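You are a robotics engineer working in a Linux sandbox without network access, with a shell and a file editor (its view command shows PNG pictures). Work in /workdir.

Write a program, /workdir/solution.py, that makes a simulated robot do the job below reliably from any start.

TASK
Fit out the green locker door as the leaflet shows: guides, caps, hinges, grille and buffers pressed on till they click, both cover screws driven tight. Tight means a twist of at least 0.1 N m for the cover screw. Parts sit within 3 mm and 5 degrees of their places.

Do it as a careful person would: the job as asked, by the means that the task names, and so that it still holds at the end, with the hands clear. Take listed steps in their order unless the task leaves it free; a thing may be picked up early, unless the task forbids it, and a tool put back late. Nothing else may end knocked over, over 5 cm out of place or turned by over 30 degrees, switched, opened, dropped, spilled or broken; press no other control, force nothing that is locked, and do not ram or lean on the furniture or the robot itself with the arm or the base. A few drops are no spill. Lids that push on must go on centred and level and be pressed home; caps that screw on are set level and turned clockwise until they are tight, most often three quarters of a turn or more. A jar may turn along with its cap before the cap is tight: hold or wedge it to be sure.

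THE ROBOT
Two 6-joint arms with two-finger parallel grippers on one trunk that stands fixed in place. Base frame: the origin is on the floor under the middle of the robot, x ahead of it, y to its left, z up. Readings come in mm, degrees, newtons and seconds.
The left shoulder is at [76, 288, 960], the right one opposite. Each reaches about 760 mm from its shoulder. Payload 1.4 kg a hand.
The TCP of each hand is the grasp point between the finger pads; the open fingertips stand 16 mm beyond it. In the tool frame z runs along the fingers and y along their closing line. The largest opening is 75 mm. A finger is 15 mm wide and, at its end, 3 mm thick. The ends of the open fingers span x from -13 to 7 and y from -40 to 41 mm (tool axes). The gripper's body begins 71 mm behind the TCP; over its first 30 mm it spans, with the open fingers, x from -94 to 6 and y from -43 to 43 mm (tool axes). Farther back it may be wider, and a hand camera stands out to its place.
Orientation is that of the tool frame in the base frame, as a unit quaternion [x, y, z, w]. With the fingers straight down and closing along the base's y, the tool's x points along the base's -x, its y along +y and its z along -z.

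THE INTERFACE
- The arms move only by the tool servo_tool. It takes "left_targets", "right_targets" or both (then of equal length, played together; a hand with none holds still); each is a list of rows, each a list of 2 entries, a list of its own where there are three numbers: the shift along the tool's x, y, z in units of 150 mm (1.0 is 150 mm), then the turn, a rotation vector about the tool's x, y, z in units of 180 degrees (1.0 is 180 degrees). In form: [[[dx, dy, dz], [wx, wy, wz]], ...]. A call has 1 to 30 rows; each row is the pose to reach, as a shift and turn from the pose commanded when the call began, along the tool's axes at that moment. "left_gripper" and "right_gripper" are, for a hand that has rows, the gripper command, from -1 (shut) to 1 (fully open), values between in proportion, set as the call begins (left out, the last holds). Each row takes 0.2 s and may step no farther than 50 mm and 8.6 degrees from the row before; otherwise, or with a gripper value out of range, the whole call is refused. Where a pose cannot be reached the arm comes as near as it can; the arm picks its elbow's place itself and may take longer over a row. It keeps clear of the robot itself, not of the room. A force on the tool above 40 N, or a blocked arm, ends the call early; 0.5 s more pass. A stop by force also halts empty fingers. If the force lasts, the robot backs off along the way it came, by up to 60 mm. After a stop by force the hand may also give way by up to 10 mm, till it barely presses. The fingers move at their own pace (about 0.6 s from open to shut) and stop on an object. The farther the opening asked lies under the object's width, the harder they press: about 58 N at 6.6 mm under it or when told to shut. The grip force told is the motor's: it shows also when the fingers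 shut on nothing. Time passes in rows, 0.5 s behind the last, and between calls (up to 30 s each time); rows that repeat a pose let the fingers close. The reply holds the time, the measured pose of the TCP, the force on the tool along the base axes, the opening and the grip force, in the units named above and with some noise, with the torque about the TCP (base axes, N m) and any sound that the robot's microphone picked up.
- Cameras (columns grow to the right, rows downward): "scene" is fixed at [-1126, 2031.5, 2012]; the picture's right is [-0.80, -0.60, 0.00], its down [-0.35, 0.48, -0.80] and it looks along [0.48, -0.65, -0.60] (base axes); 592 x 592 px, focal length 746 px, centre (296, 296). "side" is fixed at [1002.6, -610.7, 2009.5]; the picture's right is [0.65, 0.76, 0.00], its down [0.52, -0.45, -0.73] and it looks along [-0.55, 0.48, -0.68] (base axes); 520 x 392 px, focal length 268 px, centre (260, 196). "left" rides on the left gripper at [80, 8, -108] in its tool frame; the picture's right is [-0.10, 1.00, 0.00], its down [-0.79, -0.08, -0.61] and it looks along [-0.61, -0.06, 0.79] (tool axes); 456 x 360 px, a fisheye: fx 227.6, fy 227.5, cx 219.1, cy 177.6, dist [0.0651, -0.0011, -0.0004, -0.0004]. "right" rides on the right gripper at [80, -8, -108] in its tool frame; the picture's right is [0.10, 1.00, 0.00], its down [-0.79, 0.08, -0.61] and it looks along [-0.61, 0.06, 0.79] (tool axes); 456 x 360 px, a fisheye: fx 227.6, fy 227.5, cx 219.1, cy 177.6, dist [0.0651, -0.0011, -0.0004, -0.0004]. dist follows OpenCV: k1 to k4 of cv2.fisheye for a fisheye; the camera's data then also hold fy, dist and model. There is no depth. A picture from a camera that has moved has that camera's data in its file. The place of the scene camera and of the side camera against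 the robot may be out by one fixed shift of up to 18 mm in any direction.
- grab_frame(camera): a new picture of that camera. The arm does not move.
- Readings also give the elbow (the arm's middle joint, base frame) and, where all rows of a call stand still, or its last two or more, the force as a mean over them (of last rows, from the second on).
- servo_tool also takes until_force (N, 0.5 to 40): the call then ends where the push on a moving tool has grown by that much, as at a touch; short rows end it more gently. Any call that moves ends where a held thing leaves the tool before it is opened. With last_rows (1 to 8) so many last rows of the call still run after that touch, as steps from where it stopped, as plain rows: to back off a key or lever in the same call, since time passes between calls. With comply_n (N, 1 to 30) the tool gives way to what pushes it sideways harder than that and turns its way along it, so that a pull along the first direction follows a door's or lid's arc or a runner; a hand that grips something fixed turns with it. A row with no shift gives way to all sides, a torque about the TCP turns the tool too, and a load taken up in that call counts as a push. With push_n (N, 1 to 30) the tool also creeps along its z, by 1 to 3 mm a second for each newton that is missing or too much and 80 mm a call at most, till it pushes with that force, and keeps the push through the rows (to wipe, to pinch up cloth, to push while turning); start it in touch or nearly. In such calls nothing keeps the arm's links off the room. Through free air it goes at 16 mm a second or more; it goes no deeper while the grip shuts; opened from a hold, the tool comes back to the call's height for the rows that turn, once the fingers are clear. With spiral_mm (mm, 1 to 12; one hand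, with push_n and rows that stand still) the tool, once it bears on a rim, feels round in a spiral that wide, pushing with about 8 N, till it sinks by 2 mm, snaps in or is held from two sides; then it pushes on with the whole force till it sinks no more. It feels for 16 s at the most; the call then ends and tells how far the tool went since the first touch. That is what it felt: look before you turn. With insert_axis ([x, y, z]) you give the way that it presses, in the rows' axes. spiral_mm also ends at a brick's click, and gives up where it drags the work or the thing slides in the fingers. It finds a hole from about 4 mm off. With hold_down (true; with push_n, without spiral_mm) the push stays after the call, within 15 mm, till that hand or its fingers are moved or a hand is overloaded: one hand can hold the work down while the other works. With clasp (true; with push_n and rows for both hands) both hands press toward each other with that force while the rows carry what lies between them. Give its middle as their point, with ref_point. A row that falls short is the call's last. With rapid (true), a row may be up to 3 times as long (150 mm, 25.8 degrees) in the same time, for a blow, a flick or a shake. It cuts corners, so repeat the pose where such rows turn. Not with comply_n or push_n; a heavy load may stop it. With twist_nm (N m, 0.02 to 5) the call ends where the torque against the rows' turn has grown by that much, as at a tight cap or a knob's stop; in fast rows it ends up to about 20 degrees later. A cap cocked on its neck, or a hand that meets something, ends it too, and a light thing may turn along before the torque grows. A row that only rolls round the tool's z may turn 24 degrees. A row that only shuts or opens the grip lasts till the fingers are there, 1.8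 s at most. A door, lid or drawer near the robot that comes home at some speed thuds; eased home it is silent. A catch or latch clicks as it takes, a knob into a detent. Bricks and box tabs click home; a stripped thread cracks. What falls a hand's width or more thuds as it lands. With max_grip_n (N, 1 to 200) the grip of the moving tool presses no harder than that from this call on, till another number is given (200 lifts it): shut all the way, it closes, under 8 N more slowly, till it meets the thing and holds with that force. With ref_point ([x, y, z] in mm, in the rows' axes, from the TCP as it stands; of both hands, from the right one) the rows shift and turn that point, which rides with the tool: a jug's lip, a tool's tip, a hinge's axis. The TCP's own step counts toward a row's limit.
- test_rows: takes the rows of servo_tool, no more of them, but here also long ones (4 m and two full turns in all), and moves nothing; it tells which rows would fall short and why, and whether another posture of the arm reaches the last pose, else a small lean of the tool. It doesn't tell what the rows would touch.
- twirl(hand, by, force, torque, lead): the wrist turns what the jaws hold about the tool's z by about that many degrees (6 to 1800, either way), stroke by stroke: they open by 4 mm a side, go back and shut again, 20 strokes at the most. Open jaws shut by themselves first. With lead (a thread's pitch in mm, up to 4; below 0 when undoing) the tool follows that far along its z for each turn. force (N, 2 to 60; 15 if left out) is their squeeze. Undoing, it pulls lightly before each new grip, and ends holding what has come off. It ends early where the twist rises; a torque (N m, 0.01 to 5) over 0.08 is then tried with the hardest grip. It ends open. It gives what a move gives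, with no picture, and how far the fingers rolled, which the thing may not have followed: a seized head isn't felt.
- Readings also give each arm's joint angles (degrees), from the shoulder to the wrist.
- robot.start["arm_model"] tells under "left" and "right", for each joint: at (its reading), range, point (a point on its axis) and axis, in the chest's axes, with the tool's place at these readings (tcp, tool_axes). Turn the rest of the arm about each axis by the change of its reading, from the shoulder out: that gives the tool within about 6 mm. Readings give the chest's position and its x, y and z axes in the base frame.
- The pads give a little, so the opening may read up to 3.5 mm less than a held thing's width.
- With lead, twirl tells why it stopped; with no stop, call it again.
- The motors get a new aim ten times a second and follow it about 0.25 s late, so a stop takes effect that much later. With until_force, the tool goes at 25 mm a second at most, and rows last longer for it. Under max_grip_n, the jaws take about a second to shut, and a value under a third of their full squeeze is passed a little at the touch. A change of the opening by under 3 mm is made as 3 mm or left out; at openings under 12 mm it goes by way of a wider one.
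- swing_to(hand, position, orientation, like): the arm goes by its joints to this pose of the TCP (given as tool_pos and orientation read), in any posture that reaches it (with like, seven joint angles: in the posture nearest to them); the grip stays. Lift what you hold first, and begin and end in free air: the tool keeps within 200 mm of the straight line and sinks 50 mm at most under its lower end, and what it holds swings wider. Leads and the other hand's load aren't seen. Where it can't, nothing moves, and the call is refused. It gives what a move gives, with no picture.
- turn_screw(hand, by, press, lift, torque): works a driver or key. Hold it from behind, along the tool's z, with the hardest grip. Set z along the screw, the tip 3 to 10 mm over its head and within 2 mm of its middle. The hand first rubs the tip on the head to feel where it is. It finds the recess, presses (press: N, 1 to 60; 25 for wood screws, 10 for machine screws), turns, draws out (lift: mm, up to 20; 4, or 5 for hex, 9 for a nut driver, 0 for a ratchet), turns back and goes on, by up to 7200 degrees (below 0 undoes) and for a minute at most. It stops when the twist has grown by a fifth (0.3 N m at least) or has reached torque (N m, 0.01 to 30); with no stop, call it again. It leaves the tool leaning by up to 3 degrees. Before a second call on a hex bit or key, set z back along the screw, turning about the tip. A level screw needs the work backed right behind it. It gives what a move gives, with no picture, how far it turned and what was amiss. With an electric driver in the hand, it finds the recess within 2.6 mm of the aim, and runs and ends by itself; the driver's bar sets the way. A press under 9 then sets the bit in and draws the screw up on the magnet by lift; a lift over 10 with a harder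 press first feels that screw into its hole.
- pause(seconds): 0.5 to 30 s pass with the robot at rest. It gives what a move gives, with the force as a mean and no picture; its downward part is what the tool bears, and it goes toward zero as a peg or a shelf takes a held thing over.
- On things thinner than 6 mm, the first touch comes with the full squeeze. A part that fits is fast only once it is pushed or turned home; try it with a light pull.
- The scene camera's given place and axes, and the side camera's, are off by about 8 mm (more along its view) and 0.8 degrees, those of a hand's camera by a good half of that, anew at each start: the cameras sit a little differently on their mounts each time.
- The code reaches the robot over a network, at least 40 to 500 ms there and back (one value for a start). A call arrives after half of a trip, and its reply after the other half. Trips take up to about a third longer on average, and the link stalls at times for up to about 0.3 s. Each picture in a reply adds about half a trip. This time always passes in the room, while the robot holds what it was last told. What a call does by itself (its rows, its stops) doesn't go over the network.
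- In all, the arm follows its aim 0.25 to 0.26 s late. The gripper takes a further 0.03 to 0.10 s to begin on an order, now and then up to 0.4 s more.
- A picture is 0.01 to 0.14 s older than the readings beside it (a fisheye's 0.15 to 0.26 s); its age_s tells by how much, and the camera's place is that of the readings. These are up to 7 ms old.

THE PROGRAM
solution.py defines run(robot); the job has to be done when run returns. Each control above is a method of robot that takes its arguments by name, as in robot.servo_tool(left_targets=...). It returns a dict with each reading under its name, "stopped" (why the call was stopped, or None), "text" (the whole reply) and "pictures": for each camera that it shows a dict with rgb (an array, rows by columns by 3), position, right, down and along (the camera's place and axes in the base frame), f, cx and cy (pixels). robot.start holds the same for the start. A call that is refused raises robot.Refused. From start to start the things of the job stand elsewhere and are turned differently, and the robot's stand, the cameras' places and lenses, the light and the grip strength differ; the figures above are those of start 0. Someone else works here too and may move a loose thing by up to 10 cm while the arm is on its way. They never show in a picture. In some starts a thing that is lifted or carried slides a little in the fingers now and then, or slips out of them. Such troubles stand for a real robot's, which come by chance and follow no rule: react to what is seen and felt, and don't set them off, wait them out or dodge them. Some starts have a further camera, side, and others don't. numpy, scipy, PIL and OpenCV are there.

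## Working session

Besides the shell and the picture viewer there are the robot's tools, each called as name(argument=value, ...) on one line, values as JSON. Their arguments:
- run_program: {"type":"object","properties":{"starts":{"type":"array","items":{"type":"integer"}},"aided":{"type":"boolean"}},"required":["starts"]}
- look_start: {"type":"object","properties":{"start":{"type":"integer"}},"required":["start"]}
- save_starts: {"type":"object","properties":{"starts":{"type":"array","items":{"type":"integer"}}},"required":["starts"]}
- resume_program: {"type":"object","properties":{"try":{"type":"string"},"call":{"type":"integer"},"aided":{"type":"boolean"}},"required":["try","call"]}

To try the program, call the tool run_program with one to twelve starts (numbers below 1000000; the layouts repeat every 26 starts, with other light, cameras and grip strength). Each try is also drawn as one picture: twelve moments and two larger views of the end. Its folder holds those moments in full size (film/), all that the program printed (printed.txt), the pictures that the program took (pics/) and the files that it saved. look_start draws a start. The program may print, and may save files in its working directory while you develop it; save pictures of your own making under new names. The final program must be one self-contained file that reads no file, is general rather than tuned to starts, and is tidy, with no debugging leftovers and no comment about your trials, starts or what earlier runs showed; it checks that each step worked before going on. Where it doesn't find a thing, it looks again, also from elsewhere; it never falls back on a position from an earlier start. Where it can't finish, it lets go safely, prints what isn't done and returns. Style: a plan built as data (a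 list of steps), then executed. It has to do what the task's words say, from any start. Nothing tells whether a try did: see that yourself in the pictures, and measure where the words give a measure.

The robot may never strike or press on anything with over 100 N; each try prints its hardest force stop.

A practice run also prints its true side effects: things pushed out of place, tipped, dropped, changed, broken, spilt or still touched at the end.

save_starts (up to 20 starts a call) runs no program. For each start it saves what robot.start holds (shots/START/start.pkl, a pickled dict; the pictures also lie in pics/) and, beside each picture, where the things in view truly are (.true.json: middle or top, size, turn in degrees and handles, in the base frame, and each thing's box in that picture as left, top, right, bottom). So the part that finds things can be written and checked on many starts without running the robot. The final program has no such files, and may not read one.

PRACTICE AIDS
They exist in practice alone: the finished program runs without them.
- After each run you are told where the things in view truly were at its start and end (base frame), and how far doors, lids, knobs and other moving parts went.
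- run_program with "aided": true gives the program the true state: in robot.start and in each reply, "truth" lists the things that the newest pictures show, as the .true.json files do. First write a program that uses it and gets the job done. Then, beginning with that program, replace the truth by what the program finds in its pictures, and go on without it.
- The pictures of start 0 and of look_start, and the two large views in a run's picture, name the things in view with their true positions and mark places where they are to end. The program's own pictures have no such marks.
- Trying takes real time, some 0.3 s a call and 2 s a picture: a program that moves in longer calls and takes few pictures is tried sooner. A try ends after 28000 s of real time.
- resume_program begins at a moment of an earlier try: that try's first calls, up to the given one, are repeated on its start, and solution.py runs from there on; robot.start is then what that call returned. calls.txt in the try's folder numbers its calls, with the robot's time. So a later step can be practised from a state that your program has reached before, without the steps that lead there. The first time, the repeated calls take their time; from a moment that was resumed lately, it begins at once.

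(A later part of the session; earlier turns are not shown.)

View /workdir/v/a.png

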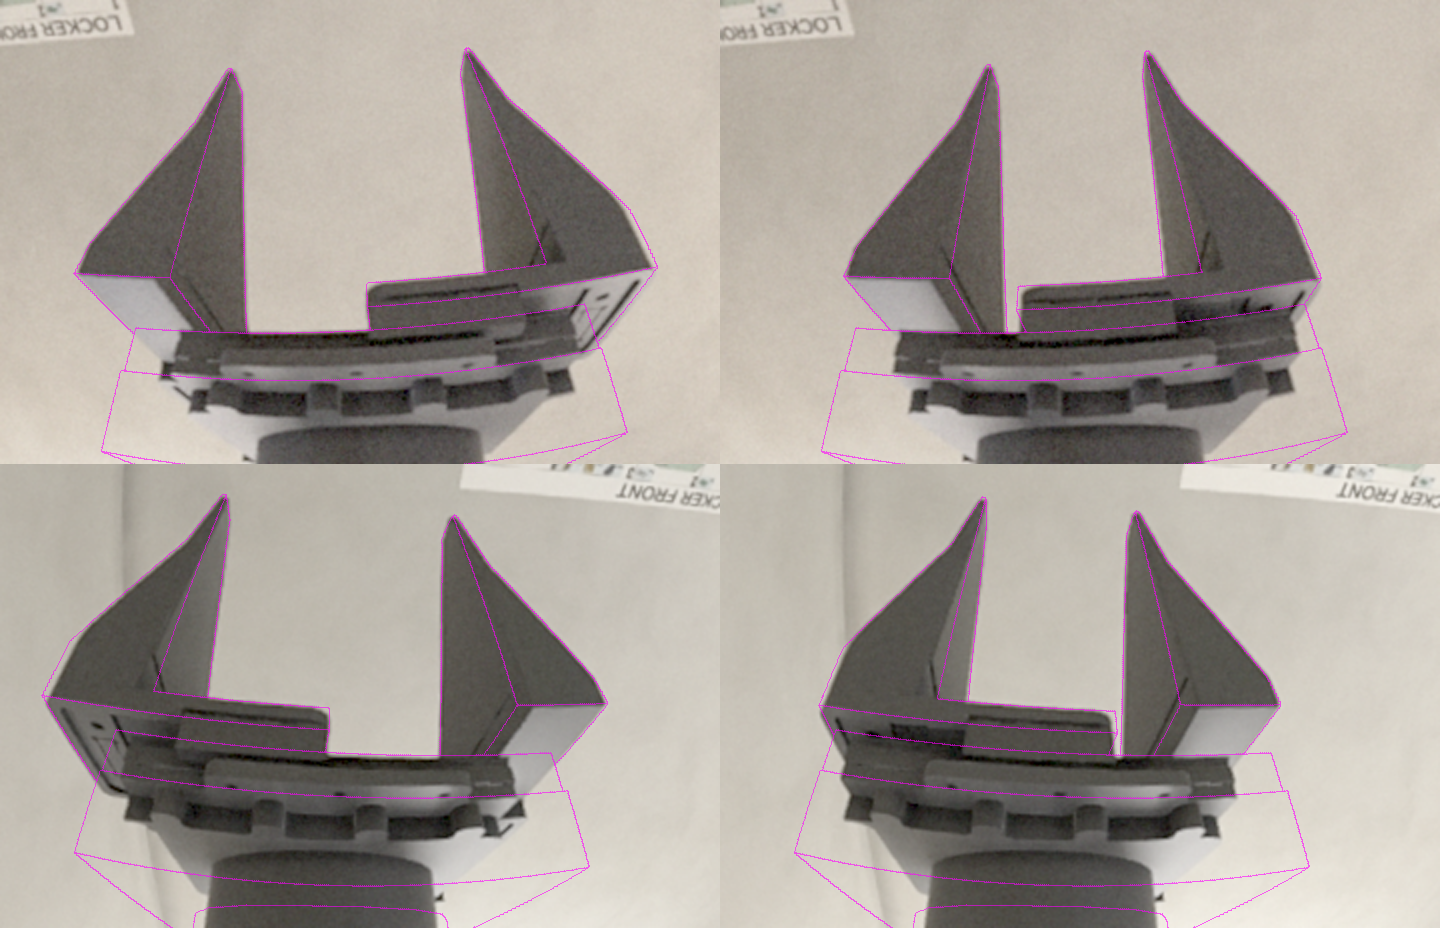

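```bash
cd /workdir && ls -R src dev | head -50 && cat src/10_geometry.py
```

```text
dev:
__pycache__
ba0.pkl
ba0.py
base0.py
build.py
cam.py
fit_hand.py
hand0.pkl
kin.py
lib.py
mont.py
shape.py

dev/__pycache__:
base0.cpython-313.pyc
kin.cpython-313.pyc

src:
10_geometry.py
30_vision.py
import functools
import itertools
from dataclasses import dataclass, field

import cv2
import numpy as np
from scipy.sparse.csgraph import connected_components
from scipy.spatial import ConvexHull

HANDS = ("left", "right")
SIDE = {"left": 1, "right": -1}
X, Y, Z = np.eye(3)


# ---------------------------------------------------------------- geometry

def unit(v):
    v = np.asarray(v, float)
    return v / (np.linalg.norm(v, axis=-1, keepdims=True) + 1e-12)


def rot(vector):
    """Rotation matrix of a rotation vector in degrees."""
    return cv2.Rodrigues(np.radians(np.asarray(vector, float)))[0]


def rotvec(matrix):
    """Rotation vector in degrees of a rotation matrix or pose."""
    m = np.asarray(matrix)[:3, :3]
    skew = np.array([m[2, 1] - m[1, 2], m[0, 2] - m[2, 0], m[1, 0] - m[0, 1]]) / 2
    sine, cosine = np.linalg.norm(skew), (np.trace(m) - 1) / 2
    if cosine > -0.99:
        return unit(skew) * np.degrees(np.arctan2(sine, cosine))
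    axis = np.linalg.eigh(m + m.T)[1][:, 2]
    return axis * (1 if axis @ skew >= 0 else -1) * np.degrees(np.arctan2(sine, cosine))


def frame(place=(0, 0, 0), turn=(0, 0, 0)):
    """Pose from a position and a rotation (a vector in degrees, or a matrix)."""
    pose = np.eye(4)
    pose[:3, :3] = turn if np.ndim(turn) == 2 else rot(turn)
    pose[:3, 3] = place
    return pose


def inverse(pose):
    return frame(-pose[:3, :3].T @ pose[:3, 3], pose[:3, :3].T)


def carry(pose, points):
    return np.asarray(points, float) @ pose[:3, :3].T + pose[:3, 3]


def shifted(pose, shift):
    return frame(pose[:3, 3] + shift, pose[:3, :3])


def nudged(pose, step, about=None):
    """The pose shifted by step[:3] and turned by step[3:] about a point, in the outer axes."""
    about = pose[:3, 3] if about is None else about
    turn = rot(step[3:6])
    return frame(turn @ (pose[:3, 3] - about) + about + step[:3], turn @ pose[:3, :3])


def offset(pose, origin):
    """The step that nudges origin into pose."""
    return np.r_[pose[:3, 3] - origin[:3, 3], rotvec(pose[:3, :3] @ origin[:3, :3].T)]


def angle_between(a, b):
    return np.degrees(np.arccos(np.clip(unit(a) @ unit(b), -1, 1)))


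def turn_onto(a, b):
    """The smallest rotation that takes direction a to direction b."""
    axis = np.cross(a, b)
    if np.linalg.norm(axis) < 1e-9:
        axis = np.cross(a, X if abs(unit(a)[0]) < 0.9 else Y)
    return rot(unit(axis) * angle_between(a, b))


def least_squares(residuals, prior, start=None, knee=2.0, rounds=6):
    """Robust Gauss-Newton fit with a zero-mean prior of these spreads. Gives the solution and its information."""
    prior = np.asarray(prior, float)
    x = np.zeros(len(prior)) if start is None else np.array(start, float)
    steps = np.eye(len(x)) * 0.02
    for turn in range(rounds):
        r = residuals(x)
        if turn % 3 == 0:
            slopes = np.stack([(residuals(x + step) - r) / 0.02 for step in steps], 1)
        weight = 1 / (1 + (r / (knee * max(1, 3 - turn))) ** 2)
        information = slopes.T @ (slopes * weight[:, None]) + np.diag(prior ** -2)
        x -= np.linalg.solve(information, slopes.T @ (weight * r) + x / prior ** 2)
    return x, information


# ---------------------------------------------------------------- solid models

class Solid:
    """A convex solid of one paint, less some convex holes."""

    def __init__(self, points, paint=None, holes=()):
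        points = np.asarray(points, float)
        hull = ConvexHull(points)
        self.corners = points[hull.vertices]
        _, first, face = np.unique(np.round(hull.equations, 3) + 0.0, axis=0, return_index=True, return_inverse=True)
        self.normals, self.reach = hull.equations[first, :3], -hull.equations[first, 3]
        self.paint, self.holes = paint, list(holes)
        face = face.ravel()
        self.edges = np.array([points[np.delete(hull.simplices[i], k)]
                               for i, beside in enumerate(hull.neighbors) for k, j in enumerate(beside)
                               if i < j and face[i] != face[j]])

    def edge_points(self, spacing):
        points = [self.corners]
        for a, b in self.edges:
            count = int(np.linalg.norm(b - a) // spacing)
            points.append(np.linspace(a, b, count + 2)[1:-1])
        return np.concatenate(points)

    def distance(self, points):
        """Signed distance of the points from the solid; an underestimate off its edges."""
        return (points @ self.normals.T - self.reach).max(-1)


def box(xs, ys, zs, paint=None, holes=(), bevel=0.0):
    """A box between these bounds; its upright edges may be rounded."""
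    xs, ys = sorted(xs), sorted(ys)
    plan = [(xs[i] + (1 - 2 * i) * bevel * a, ys[j] + (1 - 2 * j) * bevel * b)
            for i in (0, 1) for j in (0, 1) for a, b in ((0, 1), (0.134, 0.5), (0.5, 0.134), (1, 0))]
    return Solid([(x, y, z) for x, y in set(plan) for z in zs], paint, holes)


def peg(centre, profile, paint=None, holes=(), axis=2, sides=16):
    """A turned solid through the (radius, height) pairs of its profile."""
    angles = (np.arange(sides) + 0.5) * 2 * np.pi / sides
    grow = 2 / (1 + np.cos(np.pi / sides))
    points = np.array([(centre[0] + grow * r * np.cos(a), centre[1] + grow * r * np.sin(a), h)
                       for r, h in profile for a in angles])
    return Solid(np.roll(points, axis + 1, 1), paint, holes)


def rod(centre, radius, heights, paint=None, holes=(), axis=2, sides=16):
    return peg(centre, [(radius, h) for h in heights], paint, holes, axis, sides)


def span(half):
    return -half, half


class Model:
    """A rigid body of solids, with numbered faces for drawing."""

    def __init__(self, *solids):
        self.solids = solids
        faces, self.paints, self.groups, self.normals, self.labels = {}, [], [], [], {}
        for solid in solids:
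            for piece in [solid] + solid.holes:
                sign, paint = 1 if piece is solid else -1, piece.paint or solid.paint
                smooth = connected_components(piece.normals @ piece.normals.T > np.cos(np.radians(33)))[1]
                base, labels = len(self.paints), []
                for normal, reach, patch in zip(sign * piece.normals, sign * piece.reach, smooth):
                    key = (paint, *np.round(normal, 2) + 0.0, round(reach, 1))
                    if key not in faces:
                        faces[key] = len(self.paints)
                        self.paints.append(paint)
                        self.groups.append((base, patch))
                        self.normals.append(normal)
                    labels.append(faces[key])
                self.labels[id(solid), id(piece)] = np.array(labels)
        self.groups = np.unique(self.groups, axis=0, return_inverse=True)[1].ravel()
        self.normals = np.array(self.normals)
        outlines = [solid.edge_points(30) for solid in solids]
        self.outline = np.concatenate(outlines)
        self.starts = np.cumsum([0] + [len(points) for points in outlines[:-1]])
        self.corners = np.concatenate([solid.corners for solid in solids])
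        self.low, self.high = self.corners.min(0), self.corners.max(0)
        self.middle, self.radius = (self.low + self.high) / 2, np.linalg.norm(self.high - self.low) / 2

    def distance(self, points):
        return np.min([solid.distance(points) for solid in self.solids], 0)

    def skin(self):
        """Points along the edges, at most a few millimetres apart."""
        points = np.concatenate([solid.edge_points(4) for solid in self.solids])
        return points[np.unique(np.round(points / 2), axis=0, return_index=True)[1]]
```

```bash
cd /workdir && cat src/30_vision.py && cat dev/shape.py
```

```text
# ---------------------------------------------------------------- pictures

TILE, RIM, SLOTS = 8, 2, 12


class Lens:
    """A fisheye lens, with tables of its rays."""

    def __init__(self, picture):
        self.focal = np.array([picture["f"], picture["fy"]])
        self.centre = np.array([picture["cx"], picture["cy"]])
        self.bend = np.array(picture["dist"])
        self.size = np.array(picture["rgb"].shape[1::-1])
        self.tables = {}

    def stretch(self, angle):
        square = angle * angle
        return 1 + square * (self.bend[0] + square * (self.bend[1] + square * (self.bend[2] + square * self.bend[3])))

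    def project(self, points):
        side = np.hypot(points[..., 0], points[..., 1]) + 1e-9
        angle = np.minimum(np.arctan2(side, points[..., 2]), 1.75)
        return self.centre + self.focal * points[..., :2] * (angle * self.stretch(angle) / side)[..., None]

    def rays(self, pixels):
        plane = (pixels - self.centre) / self.focal
        radius = angle = np.hypot(plane[..., 0], plane[..., 1]) + 1e-9
        for _ in range(8):
            angle = radius / self.stretch(angle)
        return np.concatenate([plane * (np.sin(angle) / radius)[..., None], np.cos(angle)[..., None]], -1)

    def table(self, scale, fine):
        """Rays of fine x fine samples in each pixel of the picture shrunk by scale, with a rim around it."""
        if (scale, fine) not in self.tables:
            cols, rows = np.meshgrid(*[np.arange((n // scale + 2 * RIM) * fine) for n in self.size])
            stagger = (np.stack([rows % 2, 1 - cols % 2], -1) - 0.5) * 0.5 * (fine > 1)
            pixels = ((np.stack([cols, rows], -1) + 0.5 + stagger) / fine - RIM) * scale - 0.5
            self.tables[scale, fine] = np.moveaxis(self.rays(pixels), -1, 0).astype(np.float32).copy()
        return self.tables[scale, fine]


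@functools.lru_cache
def blur_matrices(fine, blur):
    """Weights that take a tile's samples, and the borders between them, to its pixels."""
    places = (np.arange((TILE + 2 * RIM) * fine) + 0.5) / fine - RIM - 0.5
    weights = [np.exp(-0.5 * ((np.arange(TILE)[:, None] - at) / blur) ** 2) for at in (places, places[:-1] + 0.5 / fine)]
    return [(w / w.sum(1, keepdims=True)).astype(np.float32) for w in weights]


@dataclass
class Marks:
    """Edges of a body found in a picture: each point shows at this distance along its direction."""
    points: np.ndarray
    directions: np.ndarray
    distances: np.ndarray
    spreads: np.ndarray

    def errors(self, lens, body_in_camera):
        pixels = lens.project(carry(body_in_camera, self.points))
        return ((pixels * self.directions).sum(1) - self.distances) / self.spreads


NO_MARKS = Marks(np.zeros((0, 3)), np.zeros((0, 2)), np.zeros(0), np.zeros(0))


class Drawing:
    """Bodies, as (model, pose in the camera's frame), ray-cast into a window of a picture."""

    def __init__(self, lens, bodies, window=None, scale=1, fine=1):
        self.lens, self.bodies, self.scale, self.fine = lens, bodies, scale, fine
        size = lens.size // scale
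        low, high = (np.zeros(2), size) if window is None else np.asarray(window) / scale
        low, high = np.clip(low, 0, size - TILE), np.clip(high, TILE, size)
        self.tiles = np.clip(np.ceil((high - low) / TILE), 1, size // TILE).astype(int)
        self.low = np.clip((low + high - self.tiles * TILE) // 2, 0, size - self.tiles * TILE).astype(int)
        (u0, v0), (u1, v1) = self.low * fine, (self.low + self.tiles * TILE + 2 * RIM) * fine
        self.rays = lens.table(scale, fine)[:, v0:v1, u0:u1]
        self.nearness = np.full(self.rays.shape[1:], 1e-5, np.float32)
        self.label = np.zeros(self.rays.shape[1:], np.int32)
        owners, groups, self.paints = [[-1]], [[0]], ["void"]
        for index, (model, pose) in enumerate(bodies):
            first = len(self.paints)
            if self.cast(model, pose, first):
                owners.append(np.full(len(model.paints), index))
                groups.append(model.groups + first)
                self.paints += model.paints
        self.owner, self.group = np.concatenate(owners), np.concatenate(groups)

    def cast(self, model, pose, first):
        pixels = self.lens.project(carry(pose, model.outline))
        samples = ((pixels + 0.5) / self.scale + RIM - self.low) * self.fine
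        limit = self.label.shape[::-1]
        lows = np.clip(np.minimum.reduceat(samples, model.starts) - 2 * self.fine, 0, limit).astype(int)
        highs = np.clip(np.maximum.reduceat(samples, model.starts) + 2 * self.fine + 1, 0, limit).astype(int)
        shown = np.flatnonzero((highs > lows).all(1))
        eye = -pose[:3, :3].T @ pose[:3, 3]

        def crossing(piece, rays):
            """Inverse distances at which the rays enter and leave the piece's planes."""
            gaps = piece.reach - piece.normals @ eye
            slopes = (piece.normals @ pose[:3, :3].T / np.where(gaps == 0, 1e-6, gaps)[:, None]).astype(np.float32)
            return slopes[gaps < 0] @ rays, slopes[gaps >= 0] @ rays, gaps < 0

        for index in shown:
            solid = model.solids[index]
            area = np.s_[lows[index, 1]:highs[index, 1], lows[index, 0]:highs[index, 0]]
            rays = self.rays[(slice(None), *area)].reshape(3, -1)
            enter, leave, front = crossing(solid, rays)
            if not front.any():
                continue
            near, far = enter.min(0), np.maximum(leave.max(0), self.nearness[area].ravel())
            hit = np.flatnonzero(near > far)
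            near, far = near[hit], far[hit]
            label = model.labels[id(solid), id(solid)][front][enter[:, hit].argmin(0)]
            bores = [(hole, *crossing(hole, rays[:, hit])) for hole in solid.holes]
            for hole, enter, leave, front in bores + bores[-2::-1]:
                out = leave.max(0)
                inside = np.flatnonzero((near > out) & (near < enter.min(0, initial=np.inf)))
                near[inside] = out[inside]
                label[inside] = model.labels[id(solid), id(hole)][~front][leave[:, inside].argmax(0)]
            keep = near > far
            where = np.divmod(hit[keep], highs[index, 0] - lows[index, 0])
            self.nearness[area][where], self.label[area][where] = near[keep], label[keep] + first
        return len(shown) > 0

    def cut(self, array, chosen, shrink=(0, 0)):
        """The chosen tiles of an array of samples, with their rims."""
        side, step = (TILE + 2 * RIM) * self.fine, TILE * self.fine
        windows = np.lib.stride_tricks.sliding_window_view(array, (side - shrink[0], side - shrink[1]), (0, 1))
        return windows[chosen[0] * step, chosen[1] * step]

    def borders(self, members):
        """Where edges of these bodies run between neighbouring samples, across and down, and how near they are."""
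        owner, group = self.owner[self.label], self.group[self.label]
        wanted = np.zeros(len(self.bodies) + 1, bool)
        wanted[list(members)] = True
        slack = 1 + 4 * self.scale / self.fine / self.lens.focal[0]
        found = []
        for a, b in ((np.s_[:, :-1], np.s_[:, 1:]), (np.s_[:-1], np.s_[1:])):
            first, second = self.nearness[a], self.nearness[b]
            on_top = np.where(owner[a] > owner[b], first * slack > second, first > second * slack)
            mine = (group[a] != group[b]) & wanted[np.where(on_top, owner[a], owner[b])]
            found.append(mine * np.maximum(first, second))
        return found

    def paint(self, image, chosen, blur, loose=0.7):
        """Fit a colour to each face in each chosen tile. Gives what the edge finder and the scores need."""
        labels = self.cut(self.label, chosen)
        count = len(labels)
        present = np.flatnonzero(np.bincount(labels.ravel()))
        rank = np.zeros(present[-1] + 1, int)
        rank[present] = np.arange(len(present))
        keys = rank[labels] + len(present) * np.arange(count)[:, None, None]
        shares = np.bincount(keys.ravel(), minlength=count * len(present)).reshape(count, -1)
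        slots = min(SLOTS, (shares > 0).sum(1).max())
        order = np.argsort(-shares, 1)
        slot = np.minimum(np.argsort(order, 1), slots - 1).ravel()[keys]
        faces = order[:, :slots]
        soften = blur_matrices(self.fine, blur)[0]
        masks = (slot[:, None] == np.arange(slots)[:, None, None]).astype(np.float32)
        cover = (soften @ masks @ soften.T).reshape(count, slots, -1)
        windows = np.lib.stride_tricks.sliding_window_view(image, (TILE, TILE), (0, 1))
        seen = windows[self.low[1] + chosen[0] * TILE, self.low[0] + chosen[1] * TILE].reshape(count, 3, -1).swapaxes(1, 2)
        gram, sums = cover @ cover.swapaxes(1, 2), cover @ seen
        total = np.bincount((faces[:, :, None] * len(present) + faces[:, None]).ravel(), gram.ravel(), len(present) ** 2)
        total = total.reshape(len(present), -1) + 1e-3 * np.eye(len(present))
        for family, pull in ((self.group[present], 0.8), (np.array(self.paints)[present], 0.3)):
            same = family[:, None] == family
            total += pull * (np.eye(len(present)) - same / same.sum(1))
        pooled = np.zeros((len(present), 3))
        np.add.at(pooled, faces, sums)
        typical = np.linalg.solve(total, pooled)
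        solver = np.linalg.inv(gram + loose * np.eye(slots)).astype(np.float32)
        colours = solver @ (sums + loose * typical[faces]).astype(np.float32)
        return slot, present[faces], cover, solver, colours, seen - cover.swapaxes(1, 2) @ colours

    def marks(self, image, members, blur=0.85, most=400):
        """Where the edges of these bodies really lie, as points in the frame of the first of them."""
        across, down = self.borders(members)
        rim, step = RIM * self.fine, TILE * self.fine
        inner = np.s_[rim:rim + self.tiles[1] * step, rim:rim + self.tiles[0] * step]
        near = np.maximum(across[inner], down[inner])
        rows, cols = np.nonzero(near)
        tile = rows // step * self.tiles[0] + cols // step
        counts = np.bincount(tile, minlength=self.tiles.prod())
        picked = np.flatnonzero(counts >= 3 * self.fine)
        if not len(picked):
            return NO_MARKS
        picked = picked[np.argsort(-counts[picked] * (1 + picked * 0.618 % 1), kind="stable")[:most]]
        chosen = np.divmod(picked, self.tiles[0])
        spots = self.rays[:, rows + rim, cols + rim] / near[rows, cols]
        spots = np.stack([np.bincount(tile, axis, len(counts))[picked] for axis in spots], 1) / counts[picked, None]

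        slot, _, cover, solver, colours, error = self.paint(image, chosen, blur)
        drawn = np.moveaxis(colours[np.arange(len(picked))[:, None, None], slot], -1, 1)
        soften, between = blur_matrices(self.fine, blur)
        slopes = np.stack([soften @ (np.diff(drawn, axis=3) * (self.cut(across, chosen, (0, 1)) > 0)[:, None]) @ between.T,
                           between @ (np.diff(drawn, axis=2) * (self.cut(down, chosen, (1, 0)) > 0)[:, None]) @ soften.T], 1)
        slopes = -self.fine * slopes.reshape(len(picked), 6, -1)
        free = slopes - (slopes @ cover.swapaxes(1, 2)) @ solver @ cover
        slopes, free = slopes.reshape(len(picked), 2, -1), free.reshape(len(picked), 2, -1)
        error = error.swapaxes(1, 2).reshape(len(picked), -1)
        strength, directions = np.linalg.eigh((slopes @ free.swapaxes(1, 2)).astype(float))
        strength = np.maximum(strength, 1e-3)
        directions = directions.swapaxes(1, 2)
        shifts = (directions @ (slopes @ error[..., None]))[..., 0] / strength
        noise = np.maximum((error ** 2).sum(1) - (strength * shifts ** 2).sum(1), 0) / error.shape[1] + 3
        spreads = np.sqrt(8 * noise[:, None] / np.maximum(strength - 0.08 * strength[:, 1:], 1e-3) + 0.15 ** 2)
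        tiles, ways = np.nonzero(spreads < 1.0)
        directions, spots = directions[tiles, ways], spots[tiles]
        distances = (self.lens.project(spots) * directions).sum(1) + self.scale * np.clip(1.2 * shifts[tiles, ways], -2.5, 2.5)
        return Marks(carry(inverse(self.bodies[members[0]][1]), spots), directions, distances, self.scale * spreads[tiles, ways])
from lib import *
import json,os
class P(dict):
    __getattr__=dict.__getitem__
def stud(c,r,top,ch,base=1): return peg(c,[(r,base),(r,top-ch*1.6),(r-ch,top)],'green',sides=12)
def collar(xs,ys,w,h,t): return box(xs,ys,(1,h),'green',[box((xs[0]+w,xs[1]-w),(ys[0]+w,ys[1]-w),(t,h+5))])
D={}
def door(p):
    S=[box(span(p.hx),span(p.hy),(0,p.t),'green')]
    for s in(1,-1):
        S.append(box((s*p.hx,s*(p.hx-p.w)),span(p.hy),(0,p.h),'green'))
        c=p.lx-s*p.gx
        S.append(box(span(p.hx),(s*p.hy,s*(p.hy-p.w)),(0,p.h),'green',[box((c-p.nw,c+p.nw),(s*160,s*180),(p.nz,30))]))
        S.append(rod((p.lx,s*p.py),p.pr,(1,p.ph),'green'))
        S.append(rod((p.lx,s*p.py),p.pr2,(p.ph,p.ph2),'steel',[rod((p.lx,s*p.py),p.pr3,(20,40),'black',sides=12)]))
        S.append(stud((p.lx+s*p.cx,s*p.cy),p.cr,p.ch,p.cham))
        S.append(stud((p.bx,s*p.by),p.br,p.bh,p.cham))
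        S.append(stud((p.sx,s*p.sy),p.sr,p.sh,p.cham))
        for y in(p.hy1,p.hy2): S.append(stud((p.hhx,s*y),p.hr,p.hh,p.cham))
        S.append(collar((c-p.gw,c+p.gw),(s*p.gy-p.gl,s*p.gy+p.gl),p.gt,p.gh,p.t))
    S.append(collar((p.vx-p.vw,p.vx+p.vw),(p.vy-p.vl,p.vy+p.vl),p.vt,p.vh,p.t))
    S.append(box((p.vx-p.dw,p.vx+p.dw),(p.vy-p.dl,p.vy+p.dl),(1,p.t+.3),'black'))
    return Model(*S)
D['door']=(door,P(hx=110,hy=170,t=2,w=2,h=18,lx=-55,gx=15,nw=7,nz=14,py=68,pr=5,ph=32,pr2=4.5,ph2=34,pr3=2.6,cx=15,cy=40,cr=2.5,ch=14,cham=1,bx=-92.5,by=103,br=3,bh=13,sx=22.5,sy=142,sr=3,sh=16,hy1=92,hy2=124,hhx=78,hr=2.5,hh=10,gw=15.5,gy=135,gl=10.5,gt=2,gh=7,vx=78,vy=0,vw=19,vl=43,vt=2.5,vh=6,dw=12,dl=32))
def board(p):
    S=[box((p.x0,p.x1),(p.y0,p.y1),(-12,0),'wood')]
    for s in(1,-1):
        S.append(box((-p.a0,-p.a1),(s*p.b0,s*p.b1),(0,p.bh),'brown'))
        S.append(box((-p.c0,-p.c1),(s*p.b1,s*p.b2),(0,p.bh),'brown'))
        S.append(box((p.e0,p.e1),(s*p.b1,s*p.b2),(0,p.bh),'brown'))
    for x in(p.r0,p.r1): S.append(box((x-p.rw,x+p.rw),(p.ry0,p.ry1),(0,p.rh),'brown'))
    for y in(p.hy0,p.hy1): S.append(rod((p.hx,y),p.hr,(0,p.hh),'brown',[rod((p.hx,y),p.hr2,(1,30),sides=12)]))
    S.append(box((p.fx-p.fw,p.fx+p.fw),(p.fy-p.fw,p.fy+p.fw),(0,p.fh),'brown',[rod((p.fx,p.fy),p.fr,(0.2,30))]))
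    S.append(box((p.lx0,p.lx1),(p.ly0,p.ly1),(0,.3),'paper'))
    return Model(*S)
D['board']=(board,P(x0=-200,x1=142,y0=-428,y1=428,a0=119,a1=111,b0=145,b1=171,b2=179,bh=8,c0=119,c1=85,e0=85,e1=111,r0=-50,r1=60,rw=4,ry0=335,ry1=405,rh=12,hx=-150,hy0=-222,hy1=-266,hr=7,hr2=3,hh=14,fx=-65,fy=225,fw=15,fh=7,fr=8,lx0=-196,lx1=-183,ly0=326,ly1=424))
def case(p):
    H=[rod((s*p.cx,s*p.cy),p.cr,(-1,11),'black',sides=12) for s in(1,-1)]
    H+=[rod((0,p.fy),p.fr,(-1,11),'shade'),rod((0,p.by),p.br,(-1,11),'shade'),box(span(p.bw),(p.by,p.be),(-1,11),'shade'),box(span(p.px),(p.p0,p.p1),(p.pz,11))]
    return Model(box(span(p.hx),span(p.hy),(0,p.h),'steel',H,bevel=p.bev))
D['case']=(case,P(hx=25,hy=50,h=10,bev=3,cx=15,cy=40,cr=3,fy=0,fr=8,by=21.5,br=8,bw=4.5,be=40,px=19.5,p0=-34,p1=-18.5,pz=3))
def barrel(p):
    return Model(rod((0,0),p.r,(0,p.h),'brass'),box(span(p.w),(0,p.l),(0,p.h),'brass'),rod((0,0),p.r2,(20,p.h+.3),'steel'),box(span(p.kw),span(p.kl),(20,p.h+.5),'black'))
D['barrel']=(barrel,P(r=7.5,h=25.6,w=4,l=18.5,r2=5.5,kw=.6,kl=4))
def follower(p):
    return Model(rod((0,0),p.r,(0,p.z0),'brass'),box(span(p.l),span(p.w),(p.z0,p.z1),'brass',bevel=p.bev),*[peg((s*p.px,0),[(p.pr,p.z1),(p.pr,p.pz-1.5),(p.pr-1,p.pz)],'brass',sides=12) for s in(1,-1)],box(span(p.sw),span(p.sw),(p.z1,p.h),'slate'))
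D['follower']=(follower,P(r=7.5,z0=11,z1=15,l=21,w=6,bev=5,px=15,pr=2.5,pz=24,sw=4,h=28))
def bolt(p):
    return Model(box(span(p.l),span(p.w),(0,p.z),'slate'),box((p.a,p.b),span(p.w2),(p.z,p.h),'slate'))
D['bolt']=(bolt,P(l=19,w=7,z=12,a=2,b=14,w2=6,h=24))
def guide(p):
    return Model(box(span(p.l),span(p.w),(0,p.h),'white',[box(span(p.s),span(20),(p.z,40))]))
D['guide']=(guide,P(l=13,w=8,h=26,s=5.8,z=15))
def latch(p):
    return Model(rod((0,0),p.r,(0,p.h),'steel',[rod((0,0),p.r2,(-1,6),'shade',sides=12)]),Solid([(s*w,y,z) for s in(1,-1) for w,y in((p.w,4),(p.w,p.l-p.tl),(p.tw,p.l)) for z in(0,p.h)],'steel'))
D['rod']=(latch,P(r=7,r2=3,h=4,w=5,l=178,tl=6,tw=2))
def cover(p):
    return Model(box(span(p.w),span(p.l),(0,p.h),'green',[box(span(p.w-p.t),span(90),(-1,p.h-p.t2))]+[rod((0,s*p.y),p.r,(20,40),'shade',sides=12) for s in(1,-1)]))
D['cover']=(cover,P(w=28,l=76.5,h=33,t=2,t2=2,y=68,r=3.6))
def screw(p):
    return Model(rod((0,0),p.r,(0,p.z),'steel',sides=12),peg((0,0),[(p.R,p.z),(p.R,p.h-p.c),(p.R-p.c,p.h)],'steel',[box(span(8),span(.6),(p.h-2,30),'black')]))
D['screw']=(screw,P(r=2.9,R=5.5,z=13,h=18,c=1))
def stiff(p):
    return Model(box(span(p.w),span(p.l),(0,p.t),'steel',[rod((0,s*p.y),p.r,(-1,5),'shade',sides=12) for s in(1,-1)]),box(span(p.w2),span(p.l2),(p.t,p.h),'steel',[box(span(p.w2-p.tt),span(200),(p.t+.3,p.h-p.tt),'shade')]))
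D['stiffener']=(stiff,P(w=20,l=154,t=2,y=142,r=3.7,w2=12,l2=128,h=16,tt=1.5))
def hinge(p):
    return Model(box((p.x0,p.x1),span(p.l),(0,p.t),'steel',[rod((0,s*p.y),p.r,(-1,5),'shade',sides=12) for s in(1,-1)],bevel=2),box((p.u0,p.u1),span(p.l),(0,p.kz),'steel'),rod((p.kz,p.kx),p.kr,span(p.l),'steel',axis=1),rod((p.kz,p.kx),p.pr,span(p.pl),'slate',axis=1,sides=12))
D['hinge']=(hinge,P(x0=-10,x1=16,l=26,t=2,y=16,r=3,u0=13.5,u1=16,kz=19.5,kx=14.5,kr=6.5,pr=3,pl=29))
def grille(p):
    return Model(box(span(p.w),span(p.l),(0,p.h),'cream'),*[box((x*p.s-p.sw,x*p.s+p.sw),span(p.sl),(10,p.h+.2),'black') for x in(-1.5,-.5,.5,1.5)])
D['grille']=(grille,P(w=16,l=40,h=16,s=6,sw=1.2,sl=32))
def cap(paint):
    return lambda p:Model(peg((0,0),[(p.r,0),(p.r,p.h-p.cz),(p.r-p.c,p.h)],paint,[rod((0,0),p.r2,(-1,12),'black',sides=12)]))
D['cap']=(cap('rubber'),P(r=8,h=19,c=2,cz=2.5,r2=3.4))
D['buffer']=(cap('red'),P(r=7,h=22,c=2,cz=3,r2=3.4))
def driver(p):
    return Model(peg((0,0),[(p.r-4,p.x0),(p.r,p.x0+5),(p.r,p.x1-6),(p.rn,p.x1)],'amber',axis=0),peg((0,0),[(p.rn,p.x1),(p.r2,p.x1+8),(p.r2,p.x2-5),(p.rn-1,p.x2)],'amber',axis=0),rod((0,0),p.sr,(p.x2,p.x3),'steel',axis=0,sides=12))
D['driver']=(driver,P(r=13,x0=-85,x1=-8,rn=8,r2=11,x2=15,sr=2.8,x3=85))
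def finger(p,s,wide):
    k=[(p.x0,0,p.kz),(p.x0,p.kt,p.kz),(p.kb,0,p.kz),(p.kb,p.kt2,p.kz)]
    tip=[(p.x0,0,p.z0),(p.x0,p.t0,p.z0),(p.x1,0,p.z1),(p.x1,p.t0,p.z1)]
    b=[(p.x0,0,p.bz),(p.x0,p.bt,p.bz),(p.bb,0,p.bz),(p.bb,p.bt,p.bz)]
    z,t=(p.ez2,p.et2) if wide else (p.ez,p.et)
    e=[(p.x0,0,z),(p.x0,t,z),(p.eb,0,z),(p.eb,t,z)]
    f=lambda q:np.array(q)*[1,s,1]
    S=[Solid(f(tip+k),'hand'),Solid(f(k+b),'hand'),Solid(f(b+e),'hand')]
    if wide: S.append(box((p.cb,p.x0),(-s*p.cl,s*5),(p.ez2,p.cz),'hand'))
    return Model(*S)
D['finger']=(finger,P(x0=1.5,x1=-11,z0=13,z1=17,t0=1.2,kz=-13,kt=6,kt2=6,kb=-33,bz=-54,bt=23,bb=-58,ez=-62,et=24,ez2=-69,et2=23,eb=-60,cb=-20,cl=35,cz=-64))
def palm(p):
    return Model(box((p.x0,p.x1),span(p.w),(p.z0,p.z1),'hand'),box((p.x0,p.x2),span(p.w2),(p.z2,p.z0),'hand'),rod((-44,0),p.r,(-150,p.z2),'hand'))
D['palm']=(palm,P(x0=-90,x1=0,w=43,z0=-83,z1=-73,x2=3,w2=42,z2=-98,r=29))
F='/workdir/dev/shape.json'
if os.path.exists(F):
    for k,v in json.load(open(F)).items(): D[k][1].update({a:b for a,b in v.items() if a in D[k][1]})
def store(k):
    d=json.load(open(F)) if os.path.exists(F) else {}
    d[k]={a:round(float(b),2) for a,b in D[k][1].items()}; json.dump(d,open(F,'w'))
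def M(k,*a): return D[k][0](D[k][1],*a)
def handbodies(h,gap,fp=None,pp=None):
    fp=fp or D['finger'][1]
    return [(palm(pp or D['palm'][1]),np.eye(4))]+[(finger(fp,s,s==SIDE[h]),frame((0,s*gap/2,0))) for s in(1,-1)]
def mount(h):
    s=SIDE[h]
    R=np.array([[-.0973*s,.9952,0],[-.7869,-.077*s,-.6123],[-.6093,-.0596*s,.7907]]).T
    u,_,vt=np.linalg.svd(R); return frame((79.8,7.8*s,-107.85),u@vt)
def level(img,k): return img if k==1 else cv2.resize(img,None,fx=1/k,fy=1/k,interpolation=cv2.INTER_AREA)
def overlay(lens,rgb,bodies,window=None,zoom=4,members=None,flip=True,gamma=.8):
    d=Drawing(lens,bodies,window,1,zoom)
    a,b=d.borders(range(len(bodies)) if members is None else members)
    e=np.zeros(d.label.shape,bool);e[:,:-1]|=a>0;e[:-1]|=b>0
    r=RIM*zoom;e=e[r:-r,r:-r]
    (u,v),(w,h)=d.low,d.tiles*TILE
    im=cv2.resize((255*(rgb[v:v+h,u:u+w]/255.)**gamma).astype(np.uint8),None,fx=zoom,fy=zoom,interpolation=cv2.INTER_CUBIC)
    im[e]=(.4*im[e]+.6*np.array([255,0,255])).astype(np.uint8)
    im=im[:,:,::-1]
    return (im[::-1,::-1] if flip else im).copy()
def window(lens,model,T,m=8):
    p=lens.project(carry(T,model.outline));return p.min(0)-m,p.max(0)+m
```

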